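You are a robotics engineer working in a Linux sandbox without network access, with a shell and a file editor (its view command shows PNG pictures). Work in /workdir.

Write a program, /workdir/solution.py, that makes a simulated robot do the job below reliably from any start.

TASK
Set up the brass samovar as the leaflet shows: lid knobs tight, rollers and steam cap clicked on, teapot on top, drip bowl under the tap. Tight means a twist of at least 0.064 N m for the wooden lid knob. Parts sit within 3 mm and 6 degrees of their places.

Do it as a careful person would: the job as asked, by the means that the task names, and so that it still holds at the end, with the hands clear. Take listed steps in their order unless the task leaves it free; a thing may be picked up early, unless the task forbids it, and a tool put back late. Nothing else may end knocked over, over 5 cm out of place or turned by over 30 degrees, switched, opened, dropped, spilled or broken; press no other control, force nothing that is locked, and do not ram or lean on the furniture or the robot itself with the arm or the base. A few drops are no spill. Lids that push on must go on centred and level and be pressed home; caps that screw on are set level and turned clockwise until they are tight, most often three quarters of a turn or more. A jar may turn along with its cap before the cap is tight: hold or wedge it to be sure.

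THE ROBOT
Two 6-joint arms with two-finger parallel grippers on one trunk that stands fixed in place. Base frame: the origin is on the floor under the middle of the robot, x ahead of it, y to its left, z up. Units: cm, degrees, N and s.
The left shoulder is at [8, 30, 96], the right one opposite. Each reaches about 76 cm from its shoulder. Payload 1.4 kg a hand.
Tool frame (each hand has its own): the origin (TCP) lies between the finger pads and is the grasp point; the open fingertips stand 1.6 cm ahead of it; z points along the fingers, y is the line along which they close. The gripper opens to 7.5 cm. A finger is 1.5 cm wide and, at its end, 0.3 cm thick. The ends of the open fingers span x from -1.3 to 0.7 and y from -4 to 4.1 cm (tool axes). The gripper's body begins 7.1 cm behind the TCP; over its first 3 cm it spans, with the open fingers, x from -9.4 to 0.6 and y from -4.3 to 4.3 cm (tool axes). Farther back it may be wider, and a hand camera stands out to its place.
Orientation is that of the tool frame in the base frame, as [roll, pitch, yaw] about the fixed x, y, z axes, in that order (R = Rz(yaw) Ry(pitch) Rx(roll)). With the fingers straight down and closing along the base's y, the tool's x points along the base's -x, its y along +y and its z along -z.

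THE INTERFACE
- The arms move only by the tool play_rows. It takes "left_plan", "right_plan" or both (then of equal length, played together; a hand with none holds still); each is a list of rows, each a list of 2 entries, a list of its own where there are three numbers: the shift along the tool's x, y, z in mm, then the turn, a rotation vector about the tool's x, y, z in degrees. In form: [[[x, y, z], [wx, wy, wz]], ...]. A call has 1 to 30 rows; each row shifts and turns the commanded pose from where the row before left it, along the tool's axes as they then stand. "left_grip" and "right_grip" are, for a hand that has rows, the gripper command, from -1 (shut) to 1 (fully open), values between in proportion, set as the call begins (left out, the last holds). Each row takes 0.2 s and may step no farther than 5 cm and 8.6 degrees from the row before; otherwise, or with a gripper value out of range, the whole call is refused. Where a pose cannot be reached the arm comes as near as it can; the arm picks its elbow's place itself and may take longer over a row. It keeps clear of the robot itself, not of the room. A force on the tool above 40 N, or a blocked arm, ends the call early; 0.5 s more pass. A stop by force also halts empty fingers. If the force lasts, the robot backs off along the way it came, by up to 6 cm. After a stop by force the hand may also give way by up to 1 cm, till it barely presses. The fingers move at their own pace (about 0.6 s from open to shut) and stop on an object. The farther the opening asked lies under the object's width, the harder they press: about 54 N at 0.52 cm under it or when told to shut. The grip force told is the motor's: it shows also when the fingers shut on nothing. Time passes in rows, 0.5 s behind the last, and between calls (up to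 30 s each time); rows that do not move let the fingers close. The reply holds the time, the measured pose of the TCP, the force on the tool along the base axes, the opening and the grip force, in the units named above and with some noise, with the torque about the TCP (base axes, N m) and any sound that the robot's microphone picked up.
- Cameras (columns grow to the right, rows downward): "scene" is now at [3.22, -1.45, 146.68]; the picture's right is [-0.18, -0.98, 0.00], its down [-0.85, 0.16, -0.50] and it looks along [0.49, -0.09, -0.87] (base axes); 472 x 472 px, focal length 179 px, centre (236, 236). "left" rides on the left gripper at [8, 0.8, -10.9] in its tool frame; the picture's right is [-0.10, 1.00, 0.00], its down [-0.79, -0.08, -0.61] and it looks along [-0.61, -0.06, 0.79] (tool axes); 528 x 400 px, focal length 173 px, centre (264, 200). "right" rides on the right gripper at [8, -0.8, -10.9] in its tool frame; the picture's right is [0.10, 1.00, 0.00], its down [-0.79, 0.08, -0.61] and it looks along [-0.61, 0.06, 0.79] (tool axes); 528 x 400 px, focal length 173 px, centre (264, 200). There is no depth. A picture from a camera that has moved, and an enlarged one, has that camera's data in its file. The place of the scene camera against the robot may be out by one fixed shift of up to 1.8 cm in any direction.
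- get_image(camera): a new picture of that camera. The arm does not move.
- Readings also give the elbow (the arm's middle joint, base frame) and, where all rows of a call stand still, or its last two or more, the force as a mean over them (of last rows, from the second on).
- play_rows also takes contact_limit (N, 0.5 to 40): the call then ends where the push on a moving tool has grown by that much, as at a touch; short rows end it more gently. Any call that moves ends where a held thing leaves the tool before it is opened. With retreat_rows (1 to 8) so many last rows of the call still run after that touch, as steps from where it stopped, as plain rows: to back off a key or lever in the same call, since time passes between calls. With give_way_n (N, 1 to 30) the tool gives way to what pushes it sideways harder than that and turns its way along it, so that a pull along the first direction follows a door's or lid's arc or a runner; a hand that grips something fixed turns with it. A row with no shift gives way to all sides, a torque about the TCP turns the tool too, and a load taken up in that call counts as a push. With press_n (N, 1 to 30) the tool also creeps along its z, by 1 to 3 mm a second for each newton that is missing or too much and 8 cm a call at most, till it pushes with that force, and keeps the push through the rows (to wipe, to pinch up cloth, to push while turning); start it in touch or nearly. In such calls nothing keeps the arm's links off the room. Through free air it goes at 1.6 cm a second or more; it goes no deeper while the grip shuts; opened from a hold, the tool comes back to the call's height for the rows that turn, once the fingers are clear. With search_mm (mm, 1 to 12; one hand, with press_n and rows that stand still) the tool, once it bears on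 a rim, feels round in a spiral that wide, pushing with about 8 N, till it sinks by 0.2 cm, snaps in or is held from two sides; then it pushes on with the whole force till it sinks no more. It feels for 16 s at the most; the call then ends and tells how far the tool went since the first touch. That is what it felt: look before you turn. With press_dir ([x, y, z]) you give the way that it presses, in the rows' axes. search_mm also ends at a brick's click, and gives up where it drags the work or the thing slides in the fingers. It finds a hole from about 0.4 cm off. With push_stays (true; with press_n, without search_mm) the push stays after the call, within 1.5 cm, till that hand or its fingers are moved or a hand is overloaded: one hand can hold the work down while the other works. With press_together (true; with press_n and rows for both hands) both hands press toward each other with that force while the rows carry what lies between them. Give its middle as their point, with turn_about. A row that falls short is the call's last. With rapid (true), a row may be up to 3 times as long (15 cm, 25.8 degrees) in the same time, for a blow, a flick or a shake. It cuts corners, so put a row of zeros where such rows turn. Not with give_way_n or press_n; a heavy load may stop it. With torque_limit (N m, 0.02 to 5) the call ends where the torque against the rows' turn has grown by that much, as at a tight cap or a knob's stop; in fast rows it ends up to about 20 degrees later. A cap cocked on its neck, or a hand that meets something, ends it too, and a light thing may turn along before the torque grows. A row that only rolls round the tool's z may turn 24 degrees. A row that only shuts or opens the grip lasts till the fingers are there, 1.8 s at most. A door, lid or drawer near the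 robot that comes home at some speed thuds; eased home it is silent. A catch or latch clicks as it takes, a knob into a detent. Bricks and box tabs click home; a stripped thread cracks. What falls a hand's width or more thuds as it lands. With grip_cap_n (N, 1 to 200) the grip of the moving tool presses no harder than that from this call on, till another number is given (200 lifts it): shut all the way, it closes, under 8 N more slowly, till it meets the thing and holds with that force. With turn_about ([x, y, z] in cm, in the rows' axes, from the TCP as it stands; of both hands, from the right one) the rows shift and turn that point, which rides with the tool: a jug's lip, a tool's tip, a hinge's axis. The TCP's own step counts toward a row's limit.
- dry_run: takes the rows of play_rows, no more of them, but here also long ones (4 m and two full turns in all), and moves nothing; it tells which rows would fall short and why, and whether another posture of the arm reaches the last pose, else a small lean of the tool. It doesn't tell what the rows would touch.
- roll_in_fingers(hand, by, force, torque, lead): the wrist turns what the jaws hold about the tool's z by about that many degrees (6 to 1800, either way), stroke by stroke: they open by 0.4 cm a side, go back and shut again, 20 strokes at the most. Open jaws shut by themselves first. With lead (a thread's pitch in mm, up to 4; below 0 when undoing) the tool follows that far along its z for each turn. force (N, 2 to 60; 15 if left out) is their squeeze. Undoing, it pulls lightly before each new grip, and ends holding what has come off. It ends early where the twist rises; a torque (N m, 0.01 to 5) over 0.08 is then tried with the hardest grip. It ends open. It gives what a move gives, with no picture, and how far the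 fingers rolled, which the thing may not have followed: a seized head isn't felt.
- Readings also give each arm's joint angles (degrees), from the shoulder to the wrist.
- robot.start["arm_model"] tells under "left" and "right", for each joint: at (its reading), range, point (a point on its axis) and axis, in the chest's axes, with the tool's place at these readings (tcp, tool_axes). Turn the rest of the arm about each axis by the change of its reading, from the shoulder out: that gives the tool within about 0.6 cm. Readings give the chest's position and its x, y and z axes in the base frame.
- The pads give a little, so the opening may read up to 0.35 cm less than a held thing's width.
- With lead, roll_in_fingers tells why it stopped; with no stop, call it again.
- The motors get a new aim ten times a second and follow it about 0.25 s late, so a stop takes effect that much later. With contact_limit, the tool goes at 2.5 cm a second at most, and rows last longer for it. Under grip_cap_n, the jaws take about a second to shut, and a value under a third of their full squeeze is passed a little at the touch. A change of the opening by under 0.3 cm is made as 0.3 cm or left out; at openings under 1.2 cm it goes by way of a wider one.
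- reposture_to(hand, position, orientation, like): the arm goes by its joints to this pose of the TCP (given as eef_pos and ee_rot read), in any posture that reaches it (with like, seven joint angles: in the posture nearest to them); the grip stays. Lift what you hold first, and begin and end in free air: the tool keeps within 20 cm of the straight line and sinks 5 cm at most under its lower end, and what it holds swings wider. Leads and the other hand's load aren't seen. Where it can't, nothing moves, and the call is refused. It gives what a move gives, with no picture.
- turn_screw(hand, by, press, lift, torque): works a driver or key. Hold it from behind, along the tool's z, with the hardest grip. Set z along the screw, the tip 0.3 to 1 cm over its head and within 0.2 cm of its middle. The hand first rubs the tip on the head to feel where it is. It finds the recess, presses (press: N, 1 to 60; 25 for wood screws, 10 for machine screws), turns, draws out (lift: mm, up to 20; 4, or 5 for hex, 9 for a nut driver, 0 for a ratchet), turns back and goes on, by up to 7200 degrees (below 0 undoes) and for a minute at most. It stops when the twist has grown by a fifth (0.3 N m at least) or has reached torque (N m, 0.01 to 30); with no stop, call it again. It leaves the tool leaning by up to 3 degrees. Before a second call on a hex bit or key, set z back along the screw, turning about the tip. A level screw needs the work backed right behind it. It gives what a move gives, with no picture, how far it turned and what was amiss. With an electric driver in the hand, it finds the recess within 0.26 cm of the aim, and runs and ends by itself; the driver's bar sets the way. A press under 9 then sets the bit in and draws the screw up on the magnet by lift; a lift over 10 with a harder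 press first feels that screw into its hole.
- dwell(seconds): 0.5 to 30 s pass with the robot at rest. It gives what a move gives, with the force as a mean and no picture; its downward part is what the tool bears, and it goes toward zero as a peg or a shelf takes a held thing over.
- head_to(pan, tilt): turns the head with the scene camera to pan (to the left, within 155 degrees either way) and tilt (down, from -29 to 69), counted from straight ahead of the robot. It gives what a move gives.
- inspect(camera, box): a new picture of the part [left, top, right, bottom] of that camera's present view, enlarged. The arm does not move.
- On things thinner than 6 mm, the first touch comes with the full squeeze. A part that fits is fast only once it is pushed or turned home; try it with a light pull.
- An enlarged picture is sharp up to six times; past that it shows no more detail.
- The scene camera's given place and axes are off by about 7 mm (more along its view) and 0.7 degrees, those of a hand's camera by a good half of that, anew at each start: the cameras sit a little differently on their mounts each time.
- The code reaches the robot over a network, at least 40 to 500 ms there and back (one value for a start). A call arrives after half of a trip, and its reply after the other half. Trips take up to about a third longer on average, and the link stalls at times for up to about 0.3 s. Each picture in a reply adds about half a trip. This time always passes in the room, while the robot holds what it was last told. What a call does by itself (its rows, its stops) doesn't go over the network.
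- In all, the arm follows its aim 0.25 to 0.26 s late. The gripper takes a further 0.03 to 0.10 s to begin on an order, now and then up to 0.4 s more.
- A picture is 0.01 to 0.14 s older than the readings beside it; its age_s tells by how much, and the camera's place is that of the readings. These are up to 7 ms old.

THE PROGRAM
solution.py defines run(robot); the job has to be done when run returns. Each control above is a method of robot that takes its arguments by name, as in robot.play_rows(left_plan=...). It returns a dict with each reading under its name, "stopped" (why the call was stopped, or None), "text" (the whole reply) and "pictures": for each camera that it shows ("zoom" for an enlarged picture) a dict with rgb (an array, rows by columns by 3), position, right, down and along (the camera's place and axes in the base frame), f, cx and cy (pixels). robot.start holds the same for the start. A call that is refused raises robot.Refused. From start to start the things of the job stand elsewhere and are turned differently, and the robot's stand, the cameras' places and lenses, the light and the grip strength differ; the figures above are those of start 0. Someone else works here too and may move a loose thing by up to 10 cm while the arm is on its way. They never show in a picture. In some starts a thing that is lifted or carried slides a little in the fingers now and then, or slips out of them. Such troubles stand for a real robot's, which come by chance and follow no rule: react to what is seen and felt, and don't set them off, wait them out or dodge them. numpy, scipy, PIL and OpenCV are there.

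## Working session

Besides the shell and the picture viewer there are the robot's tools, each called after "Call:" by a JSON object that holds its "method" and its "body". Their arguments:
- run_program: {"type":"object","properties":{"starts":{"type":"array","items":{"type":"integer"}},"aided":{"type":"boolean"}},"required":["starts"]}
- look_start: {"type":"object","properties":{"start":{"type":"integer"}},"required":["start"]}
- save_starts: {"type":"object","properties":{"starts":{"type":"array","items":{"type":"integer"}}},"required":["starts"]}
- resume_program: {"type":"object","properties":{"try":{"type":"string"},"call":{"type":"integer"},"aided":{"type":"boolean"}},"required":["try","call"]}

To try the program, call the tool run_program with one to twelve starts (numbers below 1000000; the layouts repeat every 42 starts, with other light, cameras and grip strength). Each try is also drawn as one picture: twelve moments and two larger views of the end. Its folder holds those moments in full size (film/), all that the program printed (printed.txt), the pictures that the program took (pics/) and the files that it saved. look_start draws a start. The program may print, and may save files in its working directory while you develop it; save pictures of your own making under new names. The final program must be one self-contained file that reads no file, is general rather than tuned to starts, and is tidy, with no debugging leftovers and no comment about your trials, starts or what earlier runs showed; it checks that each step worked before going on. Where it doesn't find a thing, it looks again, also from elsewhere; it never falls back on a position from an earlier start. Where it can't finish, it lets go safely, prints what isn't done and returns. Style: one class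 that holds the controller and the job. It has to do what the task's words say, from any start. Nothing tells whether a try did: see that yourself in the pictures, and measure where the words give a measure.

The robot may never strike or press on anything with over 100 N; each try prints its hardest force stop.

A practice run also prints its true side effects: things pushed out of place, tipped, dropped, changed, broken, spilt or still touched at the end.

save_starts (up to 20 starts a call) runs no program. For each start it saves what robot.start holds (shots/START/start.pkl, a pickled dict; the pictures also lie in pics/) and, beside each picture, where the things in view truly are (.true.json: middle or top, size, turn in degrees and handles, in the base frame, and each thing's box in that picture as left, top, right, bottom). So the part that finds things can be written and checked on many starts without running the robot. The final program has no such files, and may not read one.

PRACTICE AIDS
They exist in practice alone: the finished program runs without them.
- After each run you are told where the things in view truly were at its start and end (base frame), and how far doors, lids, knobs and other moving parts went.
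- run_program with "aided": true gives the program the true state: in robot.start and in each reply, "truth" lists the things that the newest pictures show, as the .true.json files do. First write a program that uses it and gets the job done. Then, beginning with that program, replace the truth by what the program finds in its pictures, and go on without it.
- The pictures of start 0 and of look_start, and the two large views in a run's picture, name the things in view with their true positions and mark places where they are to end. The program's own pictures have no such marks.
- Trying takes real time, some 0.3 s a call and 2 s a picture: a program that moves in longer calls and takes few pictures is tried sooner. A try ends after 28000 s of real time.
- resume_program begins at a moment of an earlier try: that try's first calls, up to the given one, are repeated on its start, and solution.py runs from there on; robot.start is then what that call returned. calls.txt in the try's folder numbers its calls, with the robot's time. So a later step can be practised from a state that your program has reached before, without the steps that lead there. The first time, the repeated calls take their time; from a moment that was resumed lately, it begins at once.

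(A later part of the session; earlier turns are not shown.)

```bash
cd /workdir && cat src/i_plan.py src/j_look.py src/k_job.py
```

```text
    # ------------------------------------------------------------ planning

    def obstacles(self, but=None):
        """A search tree over the surfaces of all that stands on the table."""
        things = [self.samovar, self.leaflet] + [part for part in self.parts if part is not but and not part.held]
        stand = apply(self.boards[0].T, CUTTING_BOARD.surface[CUTTING_BOARD.surface[:, 2] > 1])
        return cKDTree(np.vstack([apply(thing.world, thing.shape.surface) for thing in things] + [stand]))

    def gaps(self, points, radii, tree):
        """How far spheres are from the things, the furniture and the robot's trunk (2 cm at most)."""
        length, half = TABLE_SIZE[0], TABLE_SIZE[1] / 2
        local = apply(inv(self.table.T), points)
        local[..., 1] = abs(local[..., 1])
        gaps = [box_distance(local, (0, 0, -60), (length, half, 0)), box_distance(local, (0, half + 6, -60), (length, 200, 28)),
                box_distance(points, (-8, -42, 0), (16.5, 42, 89.5)), box_distance(points, (-12, -8, 0), (6, 8, 160))]
        gaps += [box_distance(apply(inv(board.T), points), (*-BOARD_HALF, -9), (*BOARD_HALF, 1)) for board in self.boards]
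        gaps = np.min(gaps, 0)
        for chosen in (radii < 1.1, radii >= 1.1):
            if chosen.any():
                found = tree.query(points[:, chosen], distance_upper_bound=radii[chosen].max() + 2)[0]
                gaps[:, chosen] = np.minimum(gaps[:, chosen], found)
        return np.minimum(gaps - radii, 2)

    def clearance(self, arm, q, width, tree, others=()):
        """The least gap at each posture: of the fingers, and of the rest of the arm with what it holds."""
        points, radii = arm.spheres(q, width)
        gaps, count = self.gaps(points, radii, tree), 2 * len(arm.FINGER_SPHERES)
        for other in others:
            centres, sizes = other.spheres(other.q[None], other.width)
            apart = norm(points[:, ::2, None] - centres[0, ::2], axis=-1) - sizes[::2] - 1.5
            gaps[:, ::2] = np.minimum(gaps[:, ::2], apart.min(-1) - radii[::2])
        return gaps[:, :count].min(1), gaps[:, count:].min(1)

    def path_clearance(self, arm, path, tree):
        gaps = self.clearance(arm, path, arm.width, tree, [self.other(arm)])
        if arm.held:
            surface, T = arm.held.shape.surface, arm.place(path) @ arm.held.T
            points = surface[::len(surface) // 100 + 1] @ T[:, :3, :3].swapaxes(1, 2) + T[:, None, :3, 3]
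            gaps += (self.gaps(points, np.zeros(points.shape[1]), tree).min(1),)
        return np.min(gaps, 0)

    def route(self, arm, goal):
        """The corners of a clear way to the goal's joint angles, as low as may be."""
        tree, ends = self.obstacles(), np.array([arm.q, goal])
        tools, near = arm.place(ends), self.path_clearance(arm, ends, tree)

        def clear(a, b):
            path = np.linspace(a, b, int(abs(b - a).max() / 1.5) + 3)
            away = abs(path[:, None] - ends).max(-1)
            return (self.path_clearance(arm, path, tree) >= np.minimum((near - 0.3 + away / 12).min(1), 1.7)).all()

        if clear(*ends):
            return [goal]
        for k in range(1200):
            spread = 6 + k / 25
            vias = np.array([ends[0] + (ends[1] - ends[0]) * share for share in np.sort(RANDOM.random(1 + k % 2))])
            if k % 4 == 3:
                vias = ends
            moves = RANDOM.normal(size=(len(vias), 3)) * spread / 3 + Z * spread * RANDOM.random()
            vias = arm.reach(np.array([shifted(T, move) for T, move in zip(arm.place(vias), moves)]))
            corners = [ends[0], *vias, goal]
            if arm.room(vias).min() > 3 and all(clear(a, b) for a, b in zip(corners, corners[1:])):
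                return corners[1:]
        raise Failed(f'no clear way for the {arm.name} arm')

    def reach_costs(self, arm, tools, widths, offsets, tree, leeway=0.0):
        """The cost of bringing the tool to each of the poses by way of the offsets; infinite where it can't."""
        q = np.array([arm.reach(shifted(tools, offset)) for offset in [np.zeros(3), *offsets]])
        room = arm.room(q).min(0)
        costs = np.where(room > 3, 2 * np.maximum(1 - room / 16, 0) ** 2, np.inf)
        for k, posture in enumerate(q):
            left = np.isfinite(costs)
            if left.any():
                fingers, rest = self.clearance(arm, posture[left], widths[left], tree)
                tight = np.maximum(1 - fingers / 0.5, 0) ** 2 + 2 * np.maximum(1 - rest / 1.2, 0) ** 2
                costs[left] += np.where((fingers > -0.03 - leeway) & (rest > -leeway), tight * (0.2 if k else 1), np.inf)
        return costs

    def hold_costs(self, kind, T, offsets, wanted=True):
        """For each arm and hold of a part at T: the cost, and the tool's pose, of the best of its twins."""
        tools = T @ kind.twins @ kind.tools[:, None]
        surface = apply(T, kind.shape.surface)
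        tree = cKDTree(np.vstack([self.scene.data[norm(self.scene.data - T[:3, 3], axis=1) < 35], surface]))
        widths = np.repeat([grip.opening for grip in kind.grips], len(kind.twins)).reshape(tools.shape[:2])
        costs = np.full((2,) + widths.shape, np.inf)
        for arm, cost, chosen in zip(self.arms, costs, np.broadcast_to(wanted, costs.shape[:2])):
            chosen = chosen[:, None] & (tools[..., 2, 2] < 0.15)
            cost[chosen] = self.reach_costs(arm, tools[chosen], widths[chosen], offsets, tree)
        costs += 0.5 * (1 + tools[..., 2, 2]) + tools[..., 2, 1] ** 2
        return costs.min(2), tools[np.arange(len(tools)), costs.argmin(2)]

    def stops(self, part):
        """Poses on free and level ground where the part may be put down for a new grip."""
        x, y = self.samovar.T[:2, 3]
        spots = np.stack(np.meshgrid(np.arange(26, 54.), y + np.arange(-24, 32.), 0), -1).reshape(-1, 3)
        spots[:, 2], reach = self.floor(spots), part.shape.reach
        foot = 0.75 * reach + 1
        free = self.scene.query(spots + Z)[0] - reach
        good = ((self.floor(spots, foot) == self.floor(spots, -foot)) & (free > 1.2)
                & (apply(inv(self.table.T), spots)[:, 0] > reach + 3))
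        chosen = []
        for spot in spots[good][np.argsort((0.04 * norm(spots[:, :2] - [38, 0], axis=1) - np.minimum(free, 5))[good])]:
            if all(norm(spot - other) > 9 for other in chosen):
                chosen.append(spot)
        rests = [tilt for tilt in part.kind.rests if (part.kind, tilt) not in ((KEY, 0), (KNOB, 180), (STEAM_CAP, 90))]
        return [shifted(part.kind.resting(tilt, yaw), spot) for spot in chosen[:4] for tilt in rests
                for yaw in part.kind.yaws(tilt, 30)]

    def plan(self, part, seat):
        """The next leg of the part's best way to its seat: cost, arm, grip, tool at the start, and the stop or None."""
        kind, lift, self.scene = part.kind, [LIFT * Z], self.obstacles(but=part)
        goal = self.goal(seat)
        start, tools = self.hold_costs(kind, part.T, lift)
        start += [grip.cost for grip in kind.grips]
        end = self.hold_costs(kind, goal, seat.way @ self.samovar.T[:3, :3].T)[0]
        totals, stops = [start + end], [None]
        if totals[0].min() > 3:
            stops += self.stops(part)
            middle = np.array([self.hold_costs(kind, T, lift)[0] for T in stops[1:]]).reshape(-1, *start.shape)
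            onward = (middle + end).min((1, 2), initial=np.inf) + 3
            second = (middle + onward[:, None, None]).min(0, initial=np.inf)
            onward = np.minimum(onward, (middle + second).min((1, 2), initial=np.inf) + 3)
            totals += list(start + middle + onward[:, None, None])
        stop, side, hold = np.unravel_index(np.argmin(totals), np.shape(totals))
        return np.min(totals), self.arms[side], kind.grips[hold], tools[side, hold], stops[stop]

    def carrier(self, seat):
        return next((part for part in self.parts if part.kind is seat.carrier), self.samovar)

    def goal(self, seat):
        return self.carrier(seat).world @ seat.T

    # ------------------------------------------------------------ looking with the hands

    def picture(self, arm, focus=None, radius=0.0):
        """A new picture from a hand's camera, or the head's if there is no arm; enlarged if there is a focus."""
        name, camera = (arm.name, arm.camera) if arm else ('scene', self.head)
        if focus is None:
            data = self.robot.get_image(camera=name)['pictures'][name]
        else:
            lens = Picture(self.robot.start['pictures'][name], camera)
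            pixel, depth = lens.project(focus)
            half = np.clip(radius * lens.f / depth / lens.size[1], 1 / 12, 1 / 2) * lens.size
            pixel = np.clip(pixel, half, lens.size - half)
            data = self.robot.inspect(camera=name, box=[int(v) for v in np.r_[pixel - half, pixel + half]])['pictures']['zoom']
        screens = [self.leaflet] + [frame for each in self.arms for frame in (each.hand, *each.fingers)]
        screens += [limb for each in self.arms if each is not arm for limb in each.limbs]
        picture = Picture(data, camera, self.fixtures[:4] + self.parts, screens)
        picture.cast = self.casts.get(name, picture.cast)
        return picture

    def calibrate(self, arm):
        """Finds the hand's camera against its own fingers, and then the hand against the table."""
        pictures = []
        for opening, position, lean in ((3.0, (28, 28, 106), 8), (7.5, (30, 16, 102), 22)):
            R = turn(Z * -15 * arm.side) @ turn(Y * (180 - lean))
            self.travel(arm, pose(np.multiply(position, [1, arm.side, 1]), R), opening, 4)
            pictures.append(self.picture(arm, apply(arm.hand.T, -Z), 4.5))
            pictures[-1].things = [Frame(finger.T, finger.shape, arm.hand) for finger in arm.fingers]
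            pictures[-1].screens = []
        given, doubt = arm.camera.T, [0.45, 0.45, 0.45, 0.4, 0.4, 0.4]
        search(pictures, arm.camera, doubt, (0.3, 0.15, 0.08), 1500)
        fit(pictures, {arm.camera: doubt}, (0.1, 0.06, 0.04), {arm.camera: given})
        if np.mean([picture.support(finger)[0] for picture in pictures for finger in picture.things]) < 0.45:
            raise Failed(f'the {arm.name} camera does not show its fingers')
        self.casts[arm.name] = self.colour_cast(self.register(arm, (1.2, 0.7, 0.4, 0.2)))

    def register(self, arm, slacks=(0.4, 0.2)):
        """Learns where the hand truly is from its whole picture, and returns that."""
        picture = self.picture(arm)
        picture.screens += self.parts + [self.table]
        picture.things = self.fixtures[:3]
        doubt = arm.hand_doubt()
        search([picture], arm.hand, doubt, slacks, 1000 * len(slacks))
        picture.things = self.fixtures[:4]
        if len(slacks) > 2:
            snap([picture], self.table, grid_moves(self.table.T, (14, 0, 0, 0, 0, 0), (0.2, 1, 1, 1, 1, 1)), 0.3)
        fitted = fit([picture], {arm.hand: doubt, self.table: [0.2, 0.1, 0, 0, 0, 0.1]}, (0.3, 0.15, 0.08),
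                     {arm.hand: arm.expected})
        arm.learn(fitted[arm.hand])
        return picture

    def viewpoint(self, arm, probes, rises, distances, avoid=None):
        """A clear pose of the tool whose camera sees the probes, from the side of the direction to avoid."""
        n, focus = 1500, probes.mean(0)
        rise, far, below = RANDOM.uniform(*rises, n), RANDOM.uniform(*distances, n), RANDOM.uniform(16, 34, n)
        azimuth = heading(focus - arm.shoulder) + RANDOM.uniform(-100, 100, n)
        sight = joint(focus, 2, azimuth) @ joint((0, 0, 0), 1, rise) @ pose(R=np.c_[Y, Z, X])
        cameras = sight @ joint((0, 0, 0), 2, RANDOM.uniform(-25, 25, n)) @ joint((0, 0, 0), 0, -below)
        cameras[:, :3, 3] -= far[:, None] * sight[:, :3, 2]
        tools = cameras @ inv(arm.camera.T)
        q = arm.reach(tools)
        costs = far / 25 + norm(q - arm.q, axis=1) / 400
        if avoid is not None:
            costs += 2 * np.sin(np.radians(azimuth - heading(avoid) + 90)) ** 2
        good = np.flatnonzero(arm.room(q) > 6)
        good = good[np.argsort(costs[good])[:300]]
        if len(good):
            good = good[np.minimum(*self.clearance(arm, q[good], arm.width, self.obstacles(), [self.other(arm)])) > 1.9][:50]
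        if not len(good):
            raise Failed(f'the {arm.name} hand finds no place to look from')
        other = self.other(arm)
        screens = [self.samovar, self.leaflet, other.hand, *other.fingers, *other.limbs]
        screens += [part for part in self.parts if part.set or norm(part.middle - focus) > 1]
        for k in good:
            costs[k] += 3 * hidden_by(screens, cameras[k, :3, 3], probes).mean()
        return tools[good[costs[good].argmin()]]

    def observe(self, pictures, free, slacks=(0.2, 0.1, 0.05), priors=None):
        """Fits the free things and the hands whose cameras took the pictures, and lets the arms learn from it."""
        arms = [arm for arm in self.arms if any(picture.camera is arm.camera for picture in pictures)]
        free = {**free, **{arm.hand: arm.hand_doubt() for arm in arms}}
        if any(picture.camera is self.head for picture in pictures):
            free[self.head] = [0.02, 0.02, 0.02, 0.05, 0.05, 0.02]
        fitted = fit(pictures, free, slacks, priors)
        for arm in arms:
            arm.learn(fitted[arm.hand])
        return fitted

    def recognise(self, pictures, part):
        """Tries every way in which the part may rest near its place, keeps the best, and returns its score."""
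        kind, middle = part.kind, part.middle
        spots = middle + 0.2 * (np.stack(np.mgrid[:15, :15, :1], -1).reshape(-1, 3) - [7, 7, 0])
        spots[:, 2] = self.floor(spots)
        views = [picture.cut(middle, kind.shape.reach + 2, [part], 2) for picture in pictures]
        starts = [part.T]
        for tilt in kind.rests:
            found = []
            for yaw in kind.yaws(tilt, 360 if kind is LID else 15):
                part.T = shifted(kind.resting(tilt, yaw), spots.mean(0))
                found.append((snap(views, part, untwist(np.c_[spots - spots.mean(0), 0 * spots]), 0.12), part.T))
            starts += [T for _, T in sorted(found, key=first, reverse=True)[:3]]
        found = []
        for part.T in starts:
            found.append((self.refine(pictures, part), part.T))
        score, part.T = max(found, key=first)
        return score

    def examine(self, arm, part):
        """Takes a close look at a loose part from above."""
        self.travel(arm, self.viewpoint(arm, apply(part.T, part.shape.surface[::40]), (40, 60), (19, 25)), pace=4)
        self.register(arm)
        pictures = [self.picture(each, part.middle, part.shape.reach + 2) for each in (arm, None)]
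        score = self.recognise(pictures[:1], part)
        if score < 0.25:
            raise Failed(f'the {part.kind.name} is not where it was')
        part.examined = True
        return pictures

    # ------------------------------------------------------------ handling parts

    def sight(self, arm, part):
        """Fits a loose part and the hand near it to a new picture."""
        picture = self.picture(arm, part.middle, part.shape.reach + 1.5)
        view, start = picture.cut(part.middle, 2 * part.shape.reach + 3, [part]), part.T
        search([view], part, self.resting_doubt(part, 0.25, 3), (0.15, 0.08), 800)
        doubt = self.resting_doubt(part, 0.3, 4)
        self.observe([picture], {part: doubt}, (0.12, 0.08, 0.05), {part: start})
        if view.score(part) < 0.22:
            raise Failed(f'the {part.kind.name} is not where it was')
        return picture

    def pick(self, arm, part, grip, tool):
        """Takes a loose part and lifts it."""
        hold = inv(part.T) @ tool
        self.park(self.other(arm))
        self.travel(arm, shifted(tool, LIFT * Z), grip.opening)
        self.register(arm)
        self.sight(arm, part)
        self.settle(arm, shifted(part.T @ hold, 2 * Z))
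        self.sight(arm, part)
        self.follow(arm, [arm.reach(shifted(part.T @ hold, 0.1 * Z))], 0.8)
        self.settle(arm, part.T @ hold, within=0.18)
        self.grip(arm, 0)
        if abs(arm.width - grip.width) > 0.5 or arm.width < 0.05:
            self.grip(arm, grip.opening)
            self.follow(arm, [arm.reach(shifted(arm.hand.T, LIFT * Z))], 1.5)
            raise Failed(f'the fingers missed the {part.kind.name}')
        part.T, part.parent, part.held = inv(arm.hand.T) @ part.T, arm.hand, True
        part.T[1, 3] -= apply(part.T, grip.middle)[1]
        arm.held, arm.load, arm.hold = part, part.kind.weight, grip
        self.follow(arm, [arm.reach(shifted(arm.hand.T, LIFT * Z))], 1.5)
        self.check_hold(arm)

    def hold_doubt(self, arm, scale=1.0):
        """How far a held part's pose may be off: it slides on the pads and swings between them."""
        A = inv(adjoint(arm.held.T)) @ adjoint(pose(Z * arm.hold.depth))
        return A @ np.diag((scale * np.array([0.2, 0.06, 0.2, 3, 5, 3])) ** 2) @ A.T

    def check_hold(self, arm):
        """Sees how the part lies in the fingers."""
        part = arm.held
        if abs(arm.width - arm.hold.width) > 0.6 or arm.width < 0.05:
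            raise Failed(f'the {part.kind.name} has slipped out')
        picture, start = self.picture(arm, part.middle, part.shape.reach + 1), part.T
        view = picture.cut(part.middle, 2 * part.shape.reach + 3, [part])
        search([view], part, self.hold_doubt(arm), (0.2, 0.12, 0.06), 1500)
        fit([view], {part: self.hold_doubt(arm)}, (0.1, 0.05), {part: start})
        return view

    def release(self, arm, away):
        """Lets go of the held part and backs off."""
        part = arm.held
        self.grip(arm, arm.hold.opening)
        part.T, part.parent, part.held = part.world, None, False
        arm.held, arm.load = None, 0.0
        self.follow(arm, [arm.reach(shifted(arm.hand.T, offset)) for offset in away], 1.5)

    def put_down(self, arm, stop):
        """Stands the held part on the table for a new grip."""
        part = arm.held
        stop = self.best_twin(arm, stop, [LIFT * Z]) 
        self.travel(arm, shifted(stop, LIFT * Z) @ inv(part.T))
        self.register(arm)
        self.check_hold(arm)
        tip = apply(part.T, part.shape.middle)
        self.settle(arm, shifted(stop, 0.6 * Z) @ inv(part.T), tip)
        self.lower(arm, shifted(stop, -0.1 * Z) @ inv(part.T), tip, 1)
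        self.release(arm, [LIFT * Z])
        part.T = shifted(stop, (part.middle - apply(stop, part.shape.middle)) * [1, 1, 0])
        self.sight(arm, part)

    def best_twin(self, arm, T, offsets):
        """Of the poses that look like T, the one to which the arm best brings what it holds."""
        part = arm.held
        tools = T @ part.kind.twins @ inv(part.T)
        costs = self.reach_costs(arm, tools, np.full(len(tools), arm.hold.opening), offsets, self.obstacles(), 0.3)
        costs += 0.5 * (1 + tools[:, 2, 2]) + tools[:, 2, 1] ** 2
        if not np.isfinite(costs.min()):
            raise Failed(f'the {part.kind.name} lies badly in the fingers')
        return T @ part.kind.twins[costs.argmin()]

    def watch(self, arm, seat):
        """Measures the held part against its seat, from its own hand and from the other."""
        part, carrier = arm.held, self.carrier(seat)
        focus = (part.middle + apply(self.goal(seat), part.shape.middle)) / 2
        pictures = [self.picture(each, focus, part.shape.reach + 2.5) for each in (arm, self.other(arm))]
        free = {part: self.hold_doubt(arm, 0.7)}
        if carrier is not self.samovar:
            free[carrier] = [0.05, 0.05, 0.03, 0.3, 0.3, 1]
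        self.observe(pictures, free)
        return pictures

    def present(self, arm, seat):
        """Brings the held part before its seat, and the other hand to look on. Returns the seat's chosen twin."""
        part, other = arm.held, self.other(arm)
        way = seat.way @ self.samovar.T[:3, :3].T
        goal = self.best_twin(arm, self.goal(seat), way)
        self.travel(arm, shifted(goal, way[0]) @ inv(part.T))
        self.register(arm)
        self.check_hold(arm)
        probes = apply(part.world, part.shape.surface[::20])
        probes = np.vstack([probes, probes - way[0] + seat.depth * Z])
        self.travel(other, self.viewpoint(other, probes, (8, 35), (20, 32), part.middle - arm.camera.world[:3, 3]), pace=4)
        self.register(other)
        twin = inv(self.goal(seat)) @ goal
        self.watch(arm, seat)
        return twin

    def seat_tool(self, arm, seat, twin, height):
        return shifted(self.goal(seat) @ twin, height * Z) @ inv(arm.held.T)

    def seat_offset(self, part, seat):
        """How far the part's lead is from its place."""
        return apply(part.world, part.kind.lead) - apply(self.goal(seat), part.kind.lead)

    # ------------------------------------------------------------ the job

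    def begin(self):
        """Parks the arms, finds what is on the table and learns the errors of arms and cameras."""
        self.take(self.robot.start)
        for arm in self.arms:
            arm.camera.T = inv(arm.links(arm.readings)[6]) @ camera_pose(self.robot.start['pictures'][arm.name])
            self.resync(arm)
            self.follow(arm, [arm.PARKED], 4, 7.5)
        self.take(self.robot.head_to(pan=0, tilt=56))
        picture = self.mosaic()
        self.find_fixtures(picture)
        for arm in self.arms:
            self.calibrate(arm)
            self.park(arm)
        self.find_parts(picture)
```

```bash
cd /workdir && cat dev.py dv.py solution.py vw.py lay.py tp.py; python3 lay.py 0
```

```text
"""dev harness: logs calls, pictures and checkpoints; loaded by solution.py while developing"""
import sys;sys.path.insert(0,'/workdir')
from dv import *
import dv,traceback,io
class Spy:
    def __init__(s,robot,n=0): s.r=robot;s.n=n;s.start=robot.start;s.Refused=robot.Refused;s.truth=None
    def __getattr__(s,k):
        f=getattr(s.r,k)
        def g(**kw):
            s.n+=1;r=f(**kw);s.last=r
            if 'truth' in r: s.truth=r['truth']
            return r
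        return g
class Pk(pickle.Pickler):
    def persistent_id(s,o):
        for k in ('SAMOVAR','CUTTING_BOARD','GREEN_BOARD','TABLE','LEAFLET','PALM','FOREARM','WRIST'):
            if o is getattr(dv,k):return k
        if isinstance(o,Kind):return f'KINDS[{KINDS.index(o)}]'
        if isinstance(o,Seat):return f'SEATS[{SEATS.index(o)}]'
        if isinstance(o,Grip):return [f'KINDS[{i}].grips[{k.grips.index(o)}]' for i,k in enumerate(KINDS) if o in k.grips][0]
        if isinstance(o,Shape):return ([f'KINDS[{i}].shape' for i,k in enumerate(KINDS) if k.shape is o]+[f'FINGERS[{i}]' for i in(0,1) if FINGERS[i] is o])[0]
class Un(pickle.Unpickler):
    def persistent_load(s,k): return eval(k,vars(dv))
def dump(o,f): Pk(open(f,'wb')).dump(o)
def load(f): return Un(open(f,'rb')).load()
class DevJob(SamovarJob):
    def __init__(s,robot):
        super().__init__(Spy(robot));s.log=[]
    def play(s,arm,commands,opening=None,**o):
        r0=arm.readings.copy()
        try: super().play(arm,commands,opening,**o)
        finally:
            r=s.reply;h=arm.name
            s.log.append(dict(n=s.robot.n,h=h,r0=r0,r=arm.readings.copy(),c=arm.command.copy(),push=arm.push,bias=arm.bias.copy(),held=arm.held and arm.held.kind.name,F=r[h+'_contact_force'],M=r[h+'_torque'],t=r['time_s'],w=arm.width))
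    def state(s): return {k:v for k,v in s.__dict__.items() if k not in('robot','log','scene','reply')}
    def checkpoint(s,tag):
        s.take(s.robot.dwell(seconds=0.5));dump((s.state(),s.robot.start),f'ck_{s.robot.n:04d}.pk');print(f'CK {s.robot.n} {tag} t={s.reply["time_s"]:.0f} cpu={time.process_time():.0f}')
    def restore(s,d,n):
        st,start=load(f'/workdir/runs/{d}/ck_{n:04d}.pk');s.__dict__.update(st);s.take(s.robot.start);s.robot.start=start;s.robot.n=n
    def show(s,pics,tag):
        ims=[overlay(p,min(1.2,640/p.size[0]),f'{s.robot.n} {tag}',p.camera is not s.head) for p in pics]
        sheet(ims,3,f'v{s.robot.n:04d}_{tag}.jpg')
    def done(s): pickle.dump(s.log,open('log.pk','wb'))
    def sight(s,arm,part):
        T=part.middle
        p=super().sight(arm,part);s.show([p],'sight');print(f'  {s.robot.n} sight {p.score(part):.2f} moved',part.middle-T);return p
    def check_hold(s,arm):
        T=arm.held.T.copy();v=super().check_hold(arm);s.show([v],'hold');print(f'  {s.robot.n} hold {v.score(arm.held):.2f} w{arm.width}',twist(arm.held.T@inv(T)),'bias',arm.bias);return v
    def watch(s,arm,seat):
        o=s.seat_offset(arm.held,seat);P=super().watch(arm,seat);s.show(P,'watch')
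        dump((s.state(),[(dict(rgb=q.rgb,f=q.f,cx=q.centre[0]+.5,cy=q.centre[1]+.5,cast=q.cast),q.camera,q.things,q.screens) for q in P]),f'w_{s.robot.n:04d}.pk')
        print(f'  {s.robot.n} watch',[round(p.support(arm.held)[0],2) for p in P],o,'->',s.seat_offset(arm.held,seat),'tilt',round(angle_between(arm.held.world[:3,2],s.goal(seat)[:3,2]),1),s.tr(arm.held));return P
    def tr(s,part):
        T=s.robot.truth
        if not T:return ''
        T=T['things'] if isinstance(T,dict) else T
        S=[t for t in T if 'charcoal' in t['name']];c=[t for t in T if NAMES.get(t['name']) is part.kind]
        if S:s.S=upright(S[0]['centre'],S[0]['yaw']+90)@pose((3.4,0,-10.3))
        if not c or not hasattr(s,'S'):return ''
        m=apply(inv(s.samovar.T),part.middle);t=min(c,key=lambda t:norm(apply(inv(s.S),t['centre'])-m))
        return f"true {apply(inv(s.S),t['centre'])} y{t['yaw']} t{t['tilt']} mine {m}"
    def feel(s,arm,seat,tag=''):
        r=s.reply;snd=[l for l in r['text'].split('\n') if 'sound' in l.lower() or 'click' in l.lower()]
        print(f'  {s.robot.n} {tag}',s.seat_offset(arm.held,seat),'F',r[arm.name+'_contact_force'],'w',arm.width,snd)
    def fetch(s,seat):
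        c=[p for p in s.parts if p.kind is seat.kind and not p.set];part=min(c,key=lambda p:s.plan(p,seat)[0]) if len(c)>1 else c[0]
        for leg in range(4):
            cost,arm,grip,tool,stop=s.plan(part,seat)
            if not part.examined:
                s.park(s.other(arm));s.examine(arm,part);cost,arm,grip,tool,stop=s.plan(part,seat)
            print(seat.name,'plan',round(cost,2),arm.name,'tilt',round(angle_between(tool[:3,2],-Z)),'stop' if stop is not None else '')
            s.pick(arm,part,grip,tool)
            if stop is None:return arm
            s.put_down(arm,stop)
"""dev helpers on top of src/*"""
import glob,pickle,os,sys,time
def _load(files):
    for f in files: exec(compile(open(f).read(),f,'exec'),globals())
open('/workdir/tmp/full.py','w').write(''.join(open(f).read() for f in sorted(glob.glob('/workdir/src/*.py')))) if os.getcwd()=='/workdir' else 0
_load(['/workdir/tmp/full.py'])
np.set_printoptions(precision=2,suppress=True,linewidth=170)
from PIL import Image,ImageDraw
def campose(p):
    U,_,Vt=np.linalg.svd(np.c_[p['right'],p['down'],p['along']]);return pose(p['position'],U@Vt)
def overlay(pic,scale=1.5,label='',flip=False,things=None):
    im=cv2.resize(pic.rgb,None,fx=scale,fy=scale,interpolation=cv2.INTER_CUBIC)
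    for t in (things or pic.things):
        _,px,n,_,o=pic.edges(t)
        for p,k in zip(px,o):
            cv2.circle(im,tuple(np.round(((p+.5)*scale-.5)*16).astype(int)),14,(0,255,0) if k else (255,0,255),-1,cv2.LINE_AA,4)
    if flip: im=np.ascontiguousarray(im[::-1,::-1])
    cv2.putText(im,label,(3,14),0,.45,(255,255,0),1,cv2.LINE_AA)
    return im
def sheet(ims,cols,out='/workdir/tmp/a.png'):
    w=max(i.shape[1] for i in ims);h=max(i.shape[0] for i in ims);cols=min(cols,len(ims))
    M=np.zeros((h*((len(ims)+cols-1)//cols),w*cols,3),np.uint8)
    for k,i in enumerate(ims): M[(k//cols)*h:(k//cols)*h+i.shape[0],(k%cols)*w:(k%cols)*w+i.shape[1]]=i
    Image.fromarray(M).save(out)
def ortho(pic,origin,eu,ev,ur,vr,px=700,step=1.0,label=''):
    """picture resampled on the plane origin+u*eu+v*ev with a grid"""
    s=px/max(ur[1]-ur[0],vr[1]-vr[0]);u=np.arange(ur[0],ur[1],1/s);v=np.arange(vr[1],vr[0],-1/s)
    P=np.asarray(origin)+u[None,:,None]*np.asarray(eu)+v[:,None,None]*np.asarray(ev)
    im=cv2.remap(pic.rgb,pic.project(P)[0].astype(np.float32),None,cv2.INTER_CUBIC);g=im.copy()
    for a in np.arange(np.ceil(ur[0]/step),ur[1]/step)*step:
        x=int(round((a-ur[0])*s));cv2.line(g,(x,0),(x,im.shape[0]),(0,255,255));cv2.putText(im,f'{a:g}',(x+1,im.shape[0]-3),0,.35,(0,255,0));cv2.putText(g,f'{a:g}',(x+1,im.shape[0]-3),0,.35,(0,255,0))
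    for a in np.arange(np.ceil(vr[0]/step),vr[1]/step)*step:
        y=int(round((vr[1]-a)*s));cv2.line(g,(0,y),(im.shape[1],y),(0,255,255));cv2.putText(im,f'{a:g}',(1,y-1),0,.35,(0,255,0));cv2.putText(g,f'{a:g}',(1,y-1),0,.35,(0,255,0))
    im=cv2.addWeighted(im,.7,g,.3,0);cv2.putText(im,label,(30,14),0,.45,(255,255,0),1,cv2.LINE_AA)
    return im
def plot(series,w=300,h=260,label=''):
    im=np.full((h,w,3),255,np.uint8);A=np.vstack([np.c_[x,y] for x,y in series]);lo,hi=A.min(0),A.max(0);sp=np.maximum(hi-lo,1e-6)
    for (x,y),c in zip(series,[(200,0,0),(0,0,200),(0,150,0),(0,0,0),(200,0,200),(0,160,160)]*3):
        P=((np.c_[x,y]-lo)/sp*[w-20,-(h-40)]+[10,h-10]).astype(np.int32);cv2.polylines(im,[P],False,c,1,cv2.LINE_AA)
        for p in P: cv2.circle(im,tuple(int(v) for v in p),2,c,-1)
    cv2.putText(im,f'{label} x{lo[0]:.2f}..{hi[0]:.2f}',(3,11),0,.38,(0,0,0));cv2.putText(im,f'y{lo[1]:.2f}..{hi[1]:.2f}',(3,24),0,.38,(0,0,0));return im
def loadrun(d):
    G={}
    for f in sorted(glob.glob(d+'/0*.pkl')):
        p=pickle.load(open(f,'rb'));G.setdefault(p['tag'],[]).append(p)
    return G
def mosaic(tiles):
    cx,cy=max(t['cx'] for t in tiles),max(t['cy'] for t in tiles)
    o=[(int(round(cx-t['cx'])),int(round(cy-t['cy']))) for t in tiles];h,w=tiles[0]['rgb'].shape[:2]
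    im=np.zeros((max(b for a,b in o)+h,max(a for a,b in o)+w,3),np.uint8)
    for (a,b),t in zip(o,tiles): im[b:b+h,a:a+w]=t['rgb']
    return dict(tiles[0],rgb=im,cx=cx,cy=cy)
def rd(p,h):
    r=p['read'] if 'read' in p else p
    return pose(r[h+'_eef_pos'],Rotation.from_euler('xyz',r[h+'_ee_rot'],degrees=True).as_matrix())
def learn_pose(arm,T,sig):
    P=arm.hand_doubt();I=information(sig);C=inv(inv(P)+I);arm.hand.T=arm.hand.T@untwist(C@I@twist(inv(arm.hand.T)@T));arm.learn(C)
import json
NAMES={'brass ring lid':LID,'brass tap key':KEY,'flue cap':FLUE_CAP,'brass crown':CROWN,'little blue teapot':TEAPOT,'little teapot lid':TEAPOT_LID,'brass drip bowl':BOWL,'wooden lid knob':KNOB,'wooden handle roller':ROLLER,'small steam cap':STEAM_CAP}
def truth(s):
    d={}
    for c in ('scene','left','right'):
        for t in json.load(open(f'/workdir/shots/{s}/pics/000_{c}.true.json'))['things']: d[(t['name'],tuple(t['centre']))]=t
    return list(d.values())
import sys;sys.path.insert(0,'/workdir')
from dev import *
def run(robot):
    J=DevJob(robot)
    try:
        J.begin();J.checkpoint('begin');seat=SEATS[0]
        arm=J.fetch(seat);twin=J.present(arm,seat);part=arm.held;tip=apply(part.T,part.kind.lead)
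        J.settle(arm,J.seat_tool(arm,seat,twin,seat.depth+.45),tip);J.watch(arm,seat)
        print('aim',J.aim(arm,J.seat_tool(arm,seat,twin,seat.depth),tip,.06));J.watch(arm,seat);J.twin=twin;J.checkpoint('aimed')
        J.lower(arm,J.seat_tool(arm,seat,twin,0),tip,1);J.feel(arm,seat);J.watch(arm,seat)
        for F in (3,6,10,14,18,22,26):
            J.follow(arm,[arm.q],1.5,push=F,free=False);J.feel(arm,seat,F)
            if F in(10,26):J.watch(arm,seat)
        print(J.reply['text'][-300:],J.reply.keys())
        J.follow(arm,[arm.q],1.5,push=0,free=False);J.watch(arm,seat)
        J.release(arm,[LIFT*Z]);J.show([J.picture(a,part.middle,5) for a in J.arms],'end');print(J.tr(part))
    except Exception: traceback.print_exc(file=sys.stdout)
    J.done()
"""vw.py RUN patterns... : stack saved views into tmp/a.png"""
import sys,glob,os,numpy as np
from PIL import Image
fs=[f for p in sys.argv[2:] for f in sorted(glob.glob(f'/workdir/runs/{sys.argv[1]}/*{p}*.jpg'))]
ims=[Image.open(f) for f in fs];W=1900;x=y=h=0;pos=[]
for i in ims:
    if x+i.width>W:x=0;y+=h;h=0
    pos.append((x,y));x+=i.width;h=max(h,i.height)
M=Image.new('RGB',(max(p[0]+i.width for p,i in zip(pos,ims)),y+h))
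for p,i in zip(pos,ims):M.paste(i,p)
if os.path.exists('/workdir/tmp/a.png'):os.remove('/workdir/tmp/a.png')
M.save('/workdir/tmp/a.png');print([os.path.basename(f) for f in fs])
import json,glob,sys,pickle
import numpy as np
def things(s):
    d={}
    for c in ('scene','left','right'):
        for t in json.load(open(f'shots/{s}/pics/000_{c}.true.json'))['things']:
            d[(t['name'],tuple(t['centre']))]=t
    return list(d.values())
if __name__=='__main__':
    S=[int(a) for a in sys.argv[1:]]
    names=sorted({t['name'] for s in S for t in things(s)})
    for n in names:
        print(n)
        for s in S:
            for t in things(s):
                if t['name']==n: print('  ',s,t['centre'],t['size'],t['yaw'],t['tilt'],t['foot_top_z'])
"""offline planner test on true layouts"""
from dv import *
def world(s):
    J=SamovarJob(None);tr=truth(s);g=lambda n:[t for t in tr if n in t['name']]
    t=g('charcoal')[0];J.samovar=Frame(upright((*t['centre'][:2],74),t['yaw']+90)@pose((3.4,0,0)),SAMOVAR)
    J.boards=[Frame(upright((*g(n)[0]['centre'][:2],74),g(n)[0]['yaw']),sh) for n,sh in(('cutting',CUTTING_BOARD),('green',GREEN_BOARD))]
    b=J.boards[0].T[:3,3];J.table=Frame(pose((b[0]-16,J.samovar.T[1,3],74)),TABLE);J.leaflet=Frame(pose(b+[21,5,0]),LEAFLET)
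    seen=set()
    for t in tr:
        k=NAMES.get(t['name'])
        if not k:continue
        tilt=90 if k is ROLLER else t['tilt'] if t['tilt']>60 else 0
        c=np.array(t['centre']);c[2]=J.floor(c)
        J.parts.append(Part(k,shifted(k.resting(tilt,t['yaw']+90),c)))
    for a in J.arms:a.moved_to(np.array([-69,0,90,80,90,0.]));a.opened_to(7.5)
    return J
def desc(J,arm,T):
    return f"az{heading(T[:3,2]):4.0f} t{angle_between(T[:3,2],-Z):3.0f}"
if __name__=='__main__':
  for s in [int(a) for a in sys.argv[1:]]:
    J=world(s);print('==',s,J.samovar.T[:2,3]);t0=time.time();out=''
    for seat in SEATS:
        c=[p for p in J.parts if p.kind is seat.kind and not p.set]
        if not c:
            p=Part(seat.kind,J.goal(seat));p.set=True;J.parts.append(p);out+=f' {seat.name}:-';continue
        p=c[0];out+=f' | {seat.name}:';t1=time.time()
        for leg in range(4):
            cost,arm,grip,tool,stop=J.plan(p,seat)
            out+=f" {arm.name[0].upper()}{cost:.1f}t{angle_between(tool[:3,2],-Z):.0f}"
            if stop is None or cost>1e3:break
            p.T=stop
        p.T=J.goal(seat);p.set=True
    print(out,round(time.time()-t0),'s')
brass charcoal samovar
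   0 [53.0, -8.0, 84.3] [20.2, 20.1, 20.6] -90.0 0 [74.0, 94.6]
brass crown
   0 [42.7, -30.0, 78.0] [7.4, 7.2, 6.0] 178.0 0 [75.0, 81.0]
brass drip bowl
   0 [53.6, -36.2, 76.5] [5.8, 5.8, 3.0] 178.0 0 [75.0, 78.0]
brass ring lid
   0 [50.0, 13.3, 76.2] [13.2, 13.2, 2.4] 20.0 0 [75.0, 77.4]
brass tap key
   0 [62.8, 25.3, 77.0] [3.7, 1.6, 6.0] -145.0 0 [74.0, 80.0]
dark green enamel board
   0 [47.9, -34.8, 74.5] [20.0, 28.0, 1.0] 178.0 0 [74.0, 75.0]
flue cap
   0 [53.9, -28.4, 76.2] [4.5, 4.5, 2.5] 178.0 0 [75.0, 77.5]
little blue teapot
   0 [46.1, -52.2, 77.5] [15.4, 8.6, 7.0] -25.0 0 [74.0, 81.0]
little teapot lid
   0 [37.2, -19.4, 75.9] [5.2, 5.2, 2.8] -63.0 18 [73.6, 78.2]
small steam cap
   0 [50.0, -23.1, 75.7] [1.5, 1.5, 1.5] 178.0 0 [75.0, 76.5]
striped cutting board
   0 [48.5, 19.5, 75.3] [20.0, 28.0, 2.6] 0.0 0 [74.0, 76.6]
wooden handle roller
   0 [43.7, 24.7, 75.8] [1.7, 6.3, 1.7] 90.0 0 [75.0, 76.7]
   0 [53.5, 24.7, 75.8] [1.7, 6.3, 1.7] 90.0 0 [75.0, 76.7]
wooden lid knob
   0 [54.7, 30.2, 76.2] [2.2, 2.1, 2.4] 116.0 0 [75.0, 77.4]
   0 [35.8, 32.0, 75.2] [2.2, 2.1, 2.4] -167.0 0 [74.0, 76.4]
```

View /workdir/start0/pics/000_scene.png

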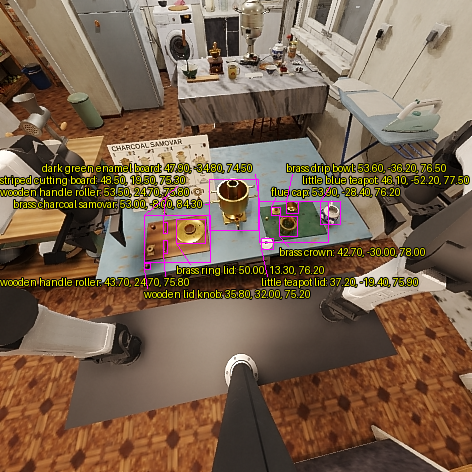

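```bash
cd /workdir && cat runs/012_start0/printed.txt | tail -60; ls runs/012_start0 | head -80; cat shots/0/pics/000_scene.true.json | head -c 3000; nproc
```

```text
CK 29 begin t=56 cpu=16
left roller plan 0.25 left tilt 24 
  36 sight 0.46 moved [-0.05  0.06  0.04]
  40 sight 0.45 moved [-0.07  0.02  0.02]
  47 hold 0.33 w1.64 [-0.3  -0.02  0.29 -0.9   0.16 -1.9 ] bias [ 0.08 -0.41 -0.07  0.05 -0.1   0.06]
  50 hold 0.41 w1.64 [-0.14 -0.01  0.3   0.5  -0.8  -0.01] bias [ 0.04  0.31 -0.75 -0.24 -0.13 -0.  ]
  55 watch [0.56, 0.58] [-0.47 -0.41  2.48] -> [-0.75 -0.33  2.65] tilt 3.1 true [-0.8  9.1 17.5] y93.0 t14 mine [-0.75  9.06 17.55]
  60 watch [0.63, 0.56] [-0.53 -0.32  1.21] -> [-0.64 -0.51  1.23] tilt 2.7 true [-0.7  8.9 16.1] y91.0 t15 mine [-0.64  8.88 16.13]
aim 0.25350008423325926
  68 watch [0.64, 0.54] [-0.1  -0.26  1.14] -> [-0.05 -0.22  1.07] tilt 2.6 true [-0.1  9.2 16. ] y92.0 t14 mine [-0.05  9.19 15.97]
CK 69 aimed t=120 cpu=22
  70  [-0.05 -0.18  0.52] F [-3.4, 2.8, 1.2] w 1.57 []
  72 watch [0.6, 0.51] [-0.05 -0.18  0.52] -> [-0.07 -0.16  0.6 ] tilt 3.1 true [-0.1  9.2 15.5] y92.0 t15 mine [-0.07  9.25 15.5 ]
  73 3 [-0.12 -0.2   0.63] F [4.2, -1.0, 3.9] w 1.57 []
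  74 6 [-0.08 -0.07  0.47] F [-1.5, 0.9, 4.6] w 1.57 []
  75 10 [-0.19 -0.1   0.38] F [-1.2, 1.1, 9.9] w 1.57 []
  77 watch [0.41, 0.48] [-0.19 -0.1   0.38] -> [-0.06 -0.05  0.45] tilt 3.0 true [-0.1  9.3 15.5] y92.0 t15 mine [-0.05  9.35 15.35]
  78 14 [-0.2   0.01  0.22] F [-1.9, 1.3, 12.8] w 1.57 []
  79 18 [-0.24  0.06 -0.01] F [-0.1, 0.4, 16.4] w 1.57 []
  80 22 [-0.37  0.15 -0.37] F [1.4, -0.6, 22.4] w 1.57 []
Traceback (most recent call last):
  File "solution.py", line 12, in run
    J.follow(arm,[arm.q],1.5,push=F,free=False);J.feel(arm,seat,F)
    ~~~~~~~~^^^^^^^^^^^^^^^^^^^^^^^^^^^^^^^^^^^
  File "/workdir/tmp/full.py", line 1072, in follow
    self.play(arm, commands + commands[-1:], opening)
    ~~~~~~~~~^^^^^^^^^^^^^^^^^^^^^^^^^^^^^^^^^^^^^^^^
  File "/workdir/dev.py", line 31, in play
    try: super().play(arm,commands,opening,**o)
         ~~~~~~~~~~~~^^^^^^^^^^^^^^^^^^^^^^^^^^
  File "/workdir/tmp/full.py", line 1052, in play
    raise Failed(f'the {arm.name} arm was stopped: {reason}')
dv.Failed: the left arm was stopped: stopped in row 6 (left hand): the arm was blocked; the commanded pose is now the measured one
calls.txt
ck_0029.pk
ck_0069.pk
film
film.png
log.pk
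pics
printed.txt
solution.py
v0036_sight.jpg
v0040_sight.jpg
v0047_hold.jpg
v0050_hold.jpg
v0055_watch.jpg
v0060_watch.jpg
v0068_watch.jpg
v0072_watch.jpg
v0077_watch.jpg
w_0055.pk
w_0060.pk
w_0068.pk
w_0072.pk
w_0077.pk
{"time_s": 0.0, "things": [{"name": "brass charcoal samovar", "centre": [53.0, -8.0, 84.3], "size": [20.2, 20.1, 20.6], "yaw": -90.0, "tilt": 0, "foot_top_z": [74.0, 94.6], "box": [209, 179, 258, 230]}, {"name": "brass ring lid", "centre": [50.0, 13.3, 76.2], "size": [13.2, 13.2, 2.4], "yaw": 20.0, "tilt": 0, "foot_top_z": [75.0, 77.4], "box": [176, 219, 205, 243]}, {"name": "brass tap key", "centre": [62.8, 25.3, 77.0], "size": [3.7, 1.6, 6.0], "yaw": -145.0, "tilt": 0, "foot_top_z": [74.0, 80.0]}, {"name": "flue cap", "centre": [53.9, -28.4, 76.2], "size": [4.5, 4.5, 2.5], "yaw": 178.0, "tilt": 0, "foot_top_z": [75.0, 77.5], "box": [271, 207, 280, 215]}, {"name": "brass crown", "centre": [42.7, -30.0, 78.0], "size": [7.4, 7.2, 6.0], "yaw": 178.0, "tilt": 0, "foot_top_z": [75.0, 81.0], "box": [279, 216, 297, 236]}, {"name": "little blue teapot", "centre": [46.1, -52.2, 77.5], "size": [15.4, 8.6, 7.0], "yaw": -25.0, "tilt": 0, "foot_top_z": [74.0, 81.0], "handles": [[52.2, -55.0, 78.4]], "box": [320, 201, 340, 224]}, {"name": "little teapot lid", "centre": [37.2, -19.4, 75.9], "size": [5.2, 5.2, 2.8], "yaw": -63.0, "tilt": 18, "foot_top_z": [73.6, 78.2], "box": [261, 238, 273, 249]}, {"name": "brass drip bowl", "centre": [53.6, -36.2, 76.5], "size": [5.8, 5.8, 3.0], "yaw": 178.0, "tilt": 0, "foot_top_z": [75.0, 78.0], "box": [286, 201, 298, 213]}, {"name": "wooden lid knob", "centre": [54.7, 30.2, 76.2], "size": [2.2, 2.1, 2.4], "yaw": 116.0, "tilt": 0, "foot_top_z": [75.0, 77.4]}, {"name": "wooden handle roller", "centre": [43.7, 24.7, 75.8], "size": [1.7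, 6.3, 1.7], "yaw": 90.0, "tilt": 0, "foot_top_z": [75.0, 76.7], "box": [163, 240, 167, 253]}, {"name": "wooden lid knob", "centre": [35.8, 32.0, 75.2], "size": [2.2, 2.1, 2.4], "yaw": -167.0, "tilt": 0, "foot_top_z": [74.0, 76.4], "box": [144, 263, 150, 269]}, {"name": "wooden handle roller", "centre": [53.5, 24.7, 75.8], "size": [1.7, 6.3, 1.7], "yaw": 90.0, "tilt": 0, "foot_top_z": [75.0, 76.7], "box": [163, 222, 167, 233]}, {"name": "small steam cap", "centre": [50.0, -23.1, 75.7], "size": [1.5, 1.5, 1.5], "yaw": 178.0, "tilt": 0, "foot_top_z": [75.0, 76.5]}, {"name": "striped cutting board", "centre": [48.5, 19.5, 75.3], "size": [20.0, 28.0, 2.6], "yaw": 0.0, "tilt": 0, "foot_top_z": [74.0, 76.6], "box": [144, 215, 210, 262]}, {"name": "dark green enamel board", "centre": [47.9, -34.8, 74.5], "size": [20.0, 28.0, 1.0], "yaw": 178.0, "tilt": 0, "foot_top_z": [74.0, 75.0], "box": [259, 201, 328, 242]}]}2
```

```bash
cd /workdir && ls runs/007_start0/pics | tail -12; python3 vw.py 012_start0 v0068 v0072 v0077; cat runs/012_start0/calls.txt | tail -15
```

```text
193_right.json
193_right.png
194_zoom.json
194_zoom.png
195_zoom.json
195_zoom.png
202_left.json
202_left.png
203_zoom.json
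203_zoom.png
204_zoom.json
204_zoom.png
['v0068_watch.jpg', 'v0072_watch.jpg', 'v0077_watch.jpg']
68 119.0 s inspect
69 120.5 s dwell
70 122.7 s play_rows
71 122.9 s inspect
72 123.2 s inspect
73 125.3 s play_rows
74 127.1 s play_rows
75 129.0 s play_rows
76 129.2 s inspect
77 129.6 s inspect
78 131.9 s play_rows
79 133.9 s play_rows
80 135.8 s play_rows
81 138.2 s play_rows
82 139.2 s reposture_to
```

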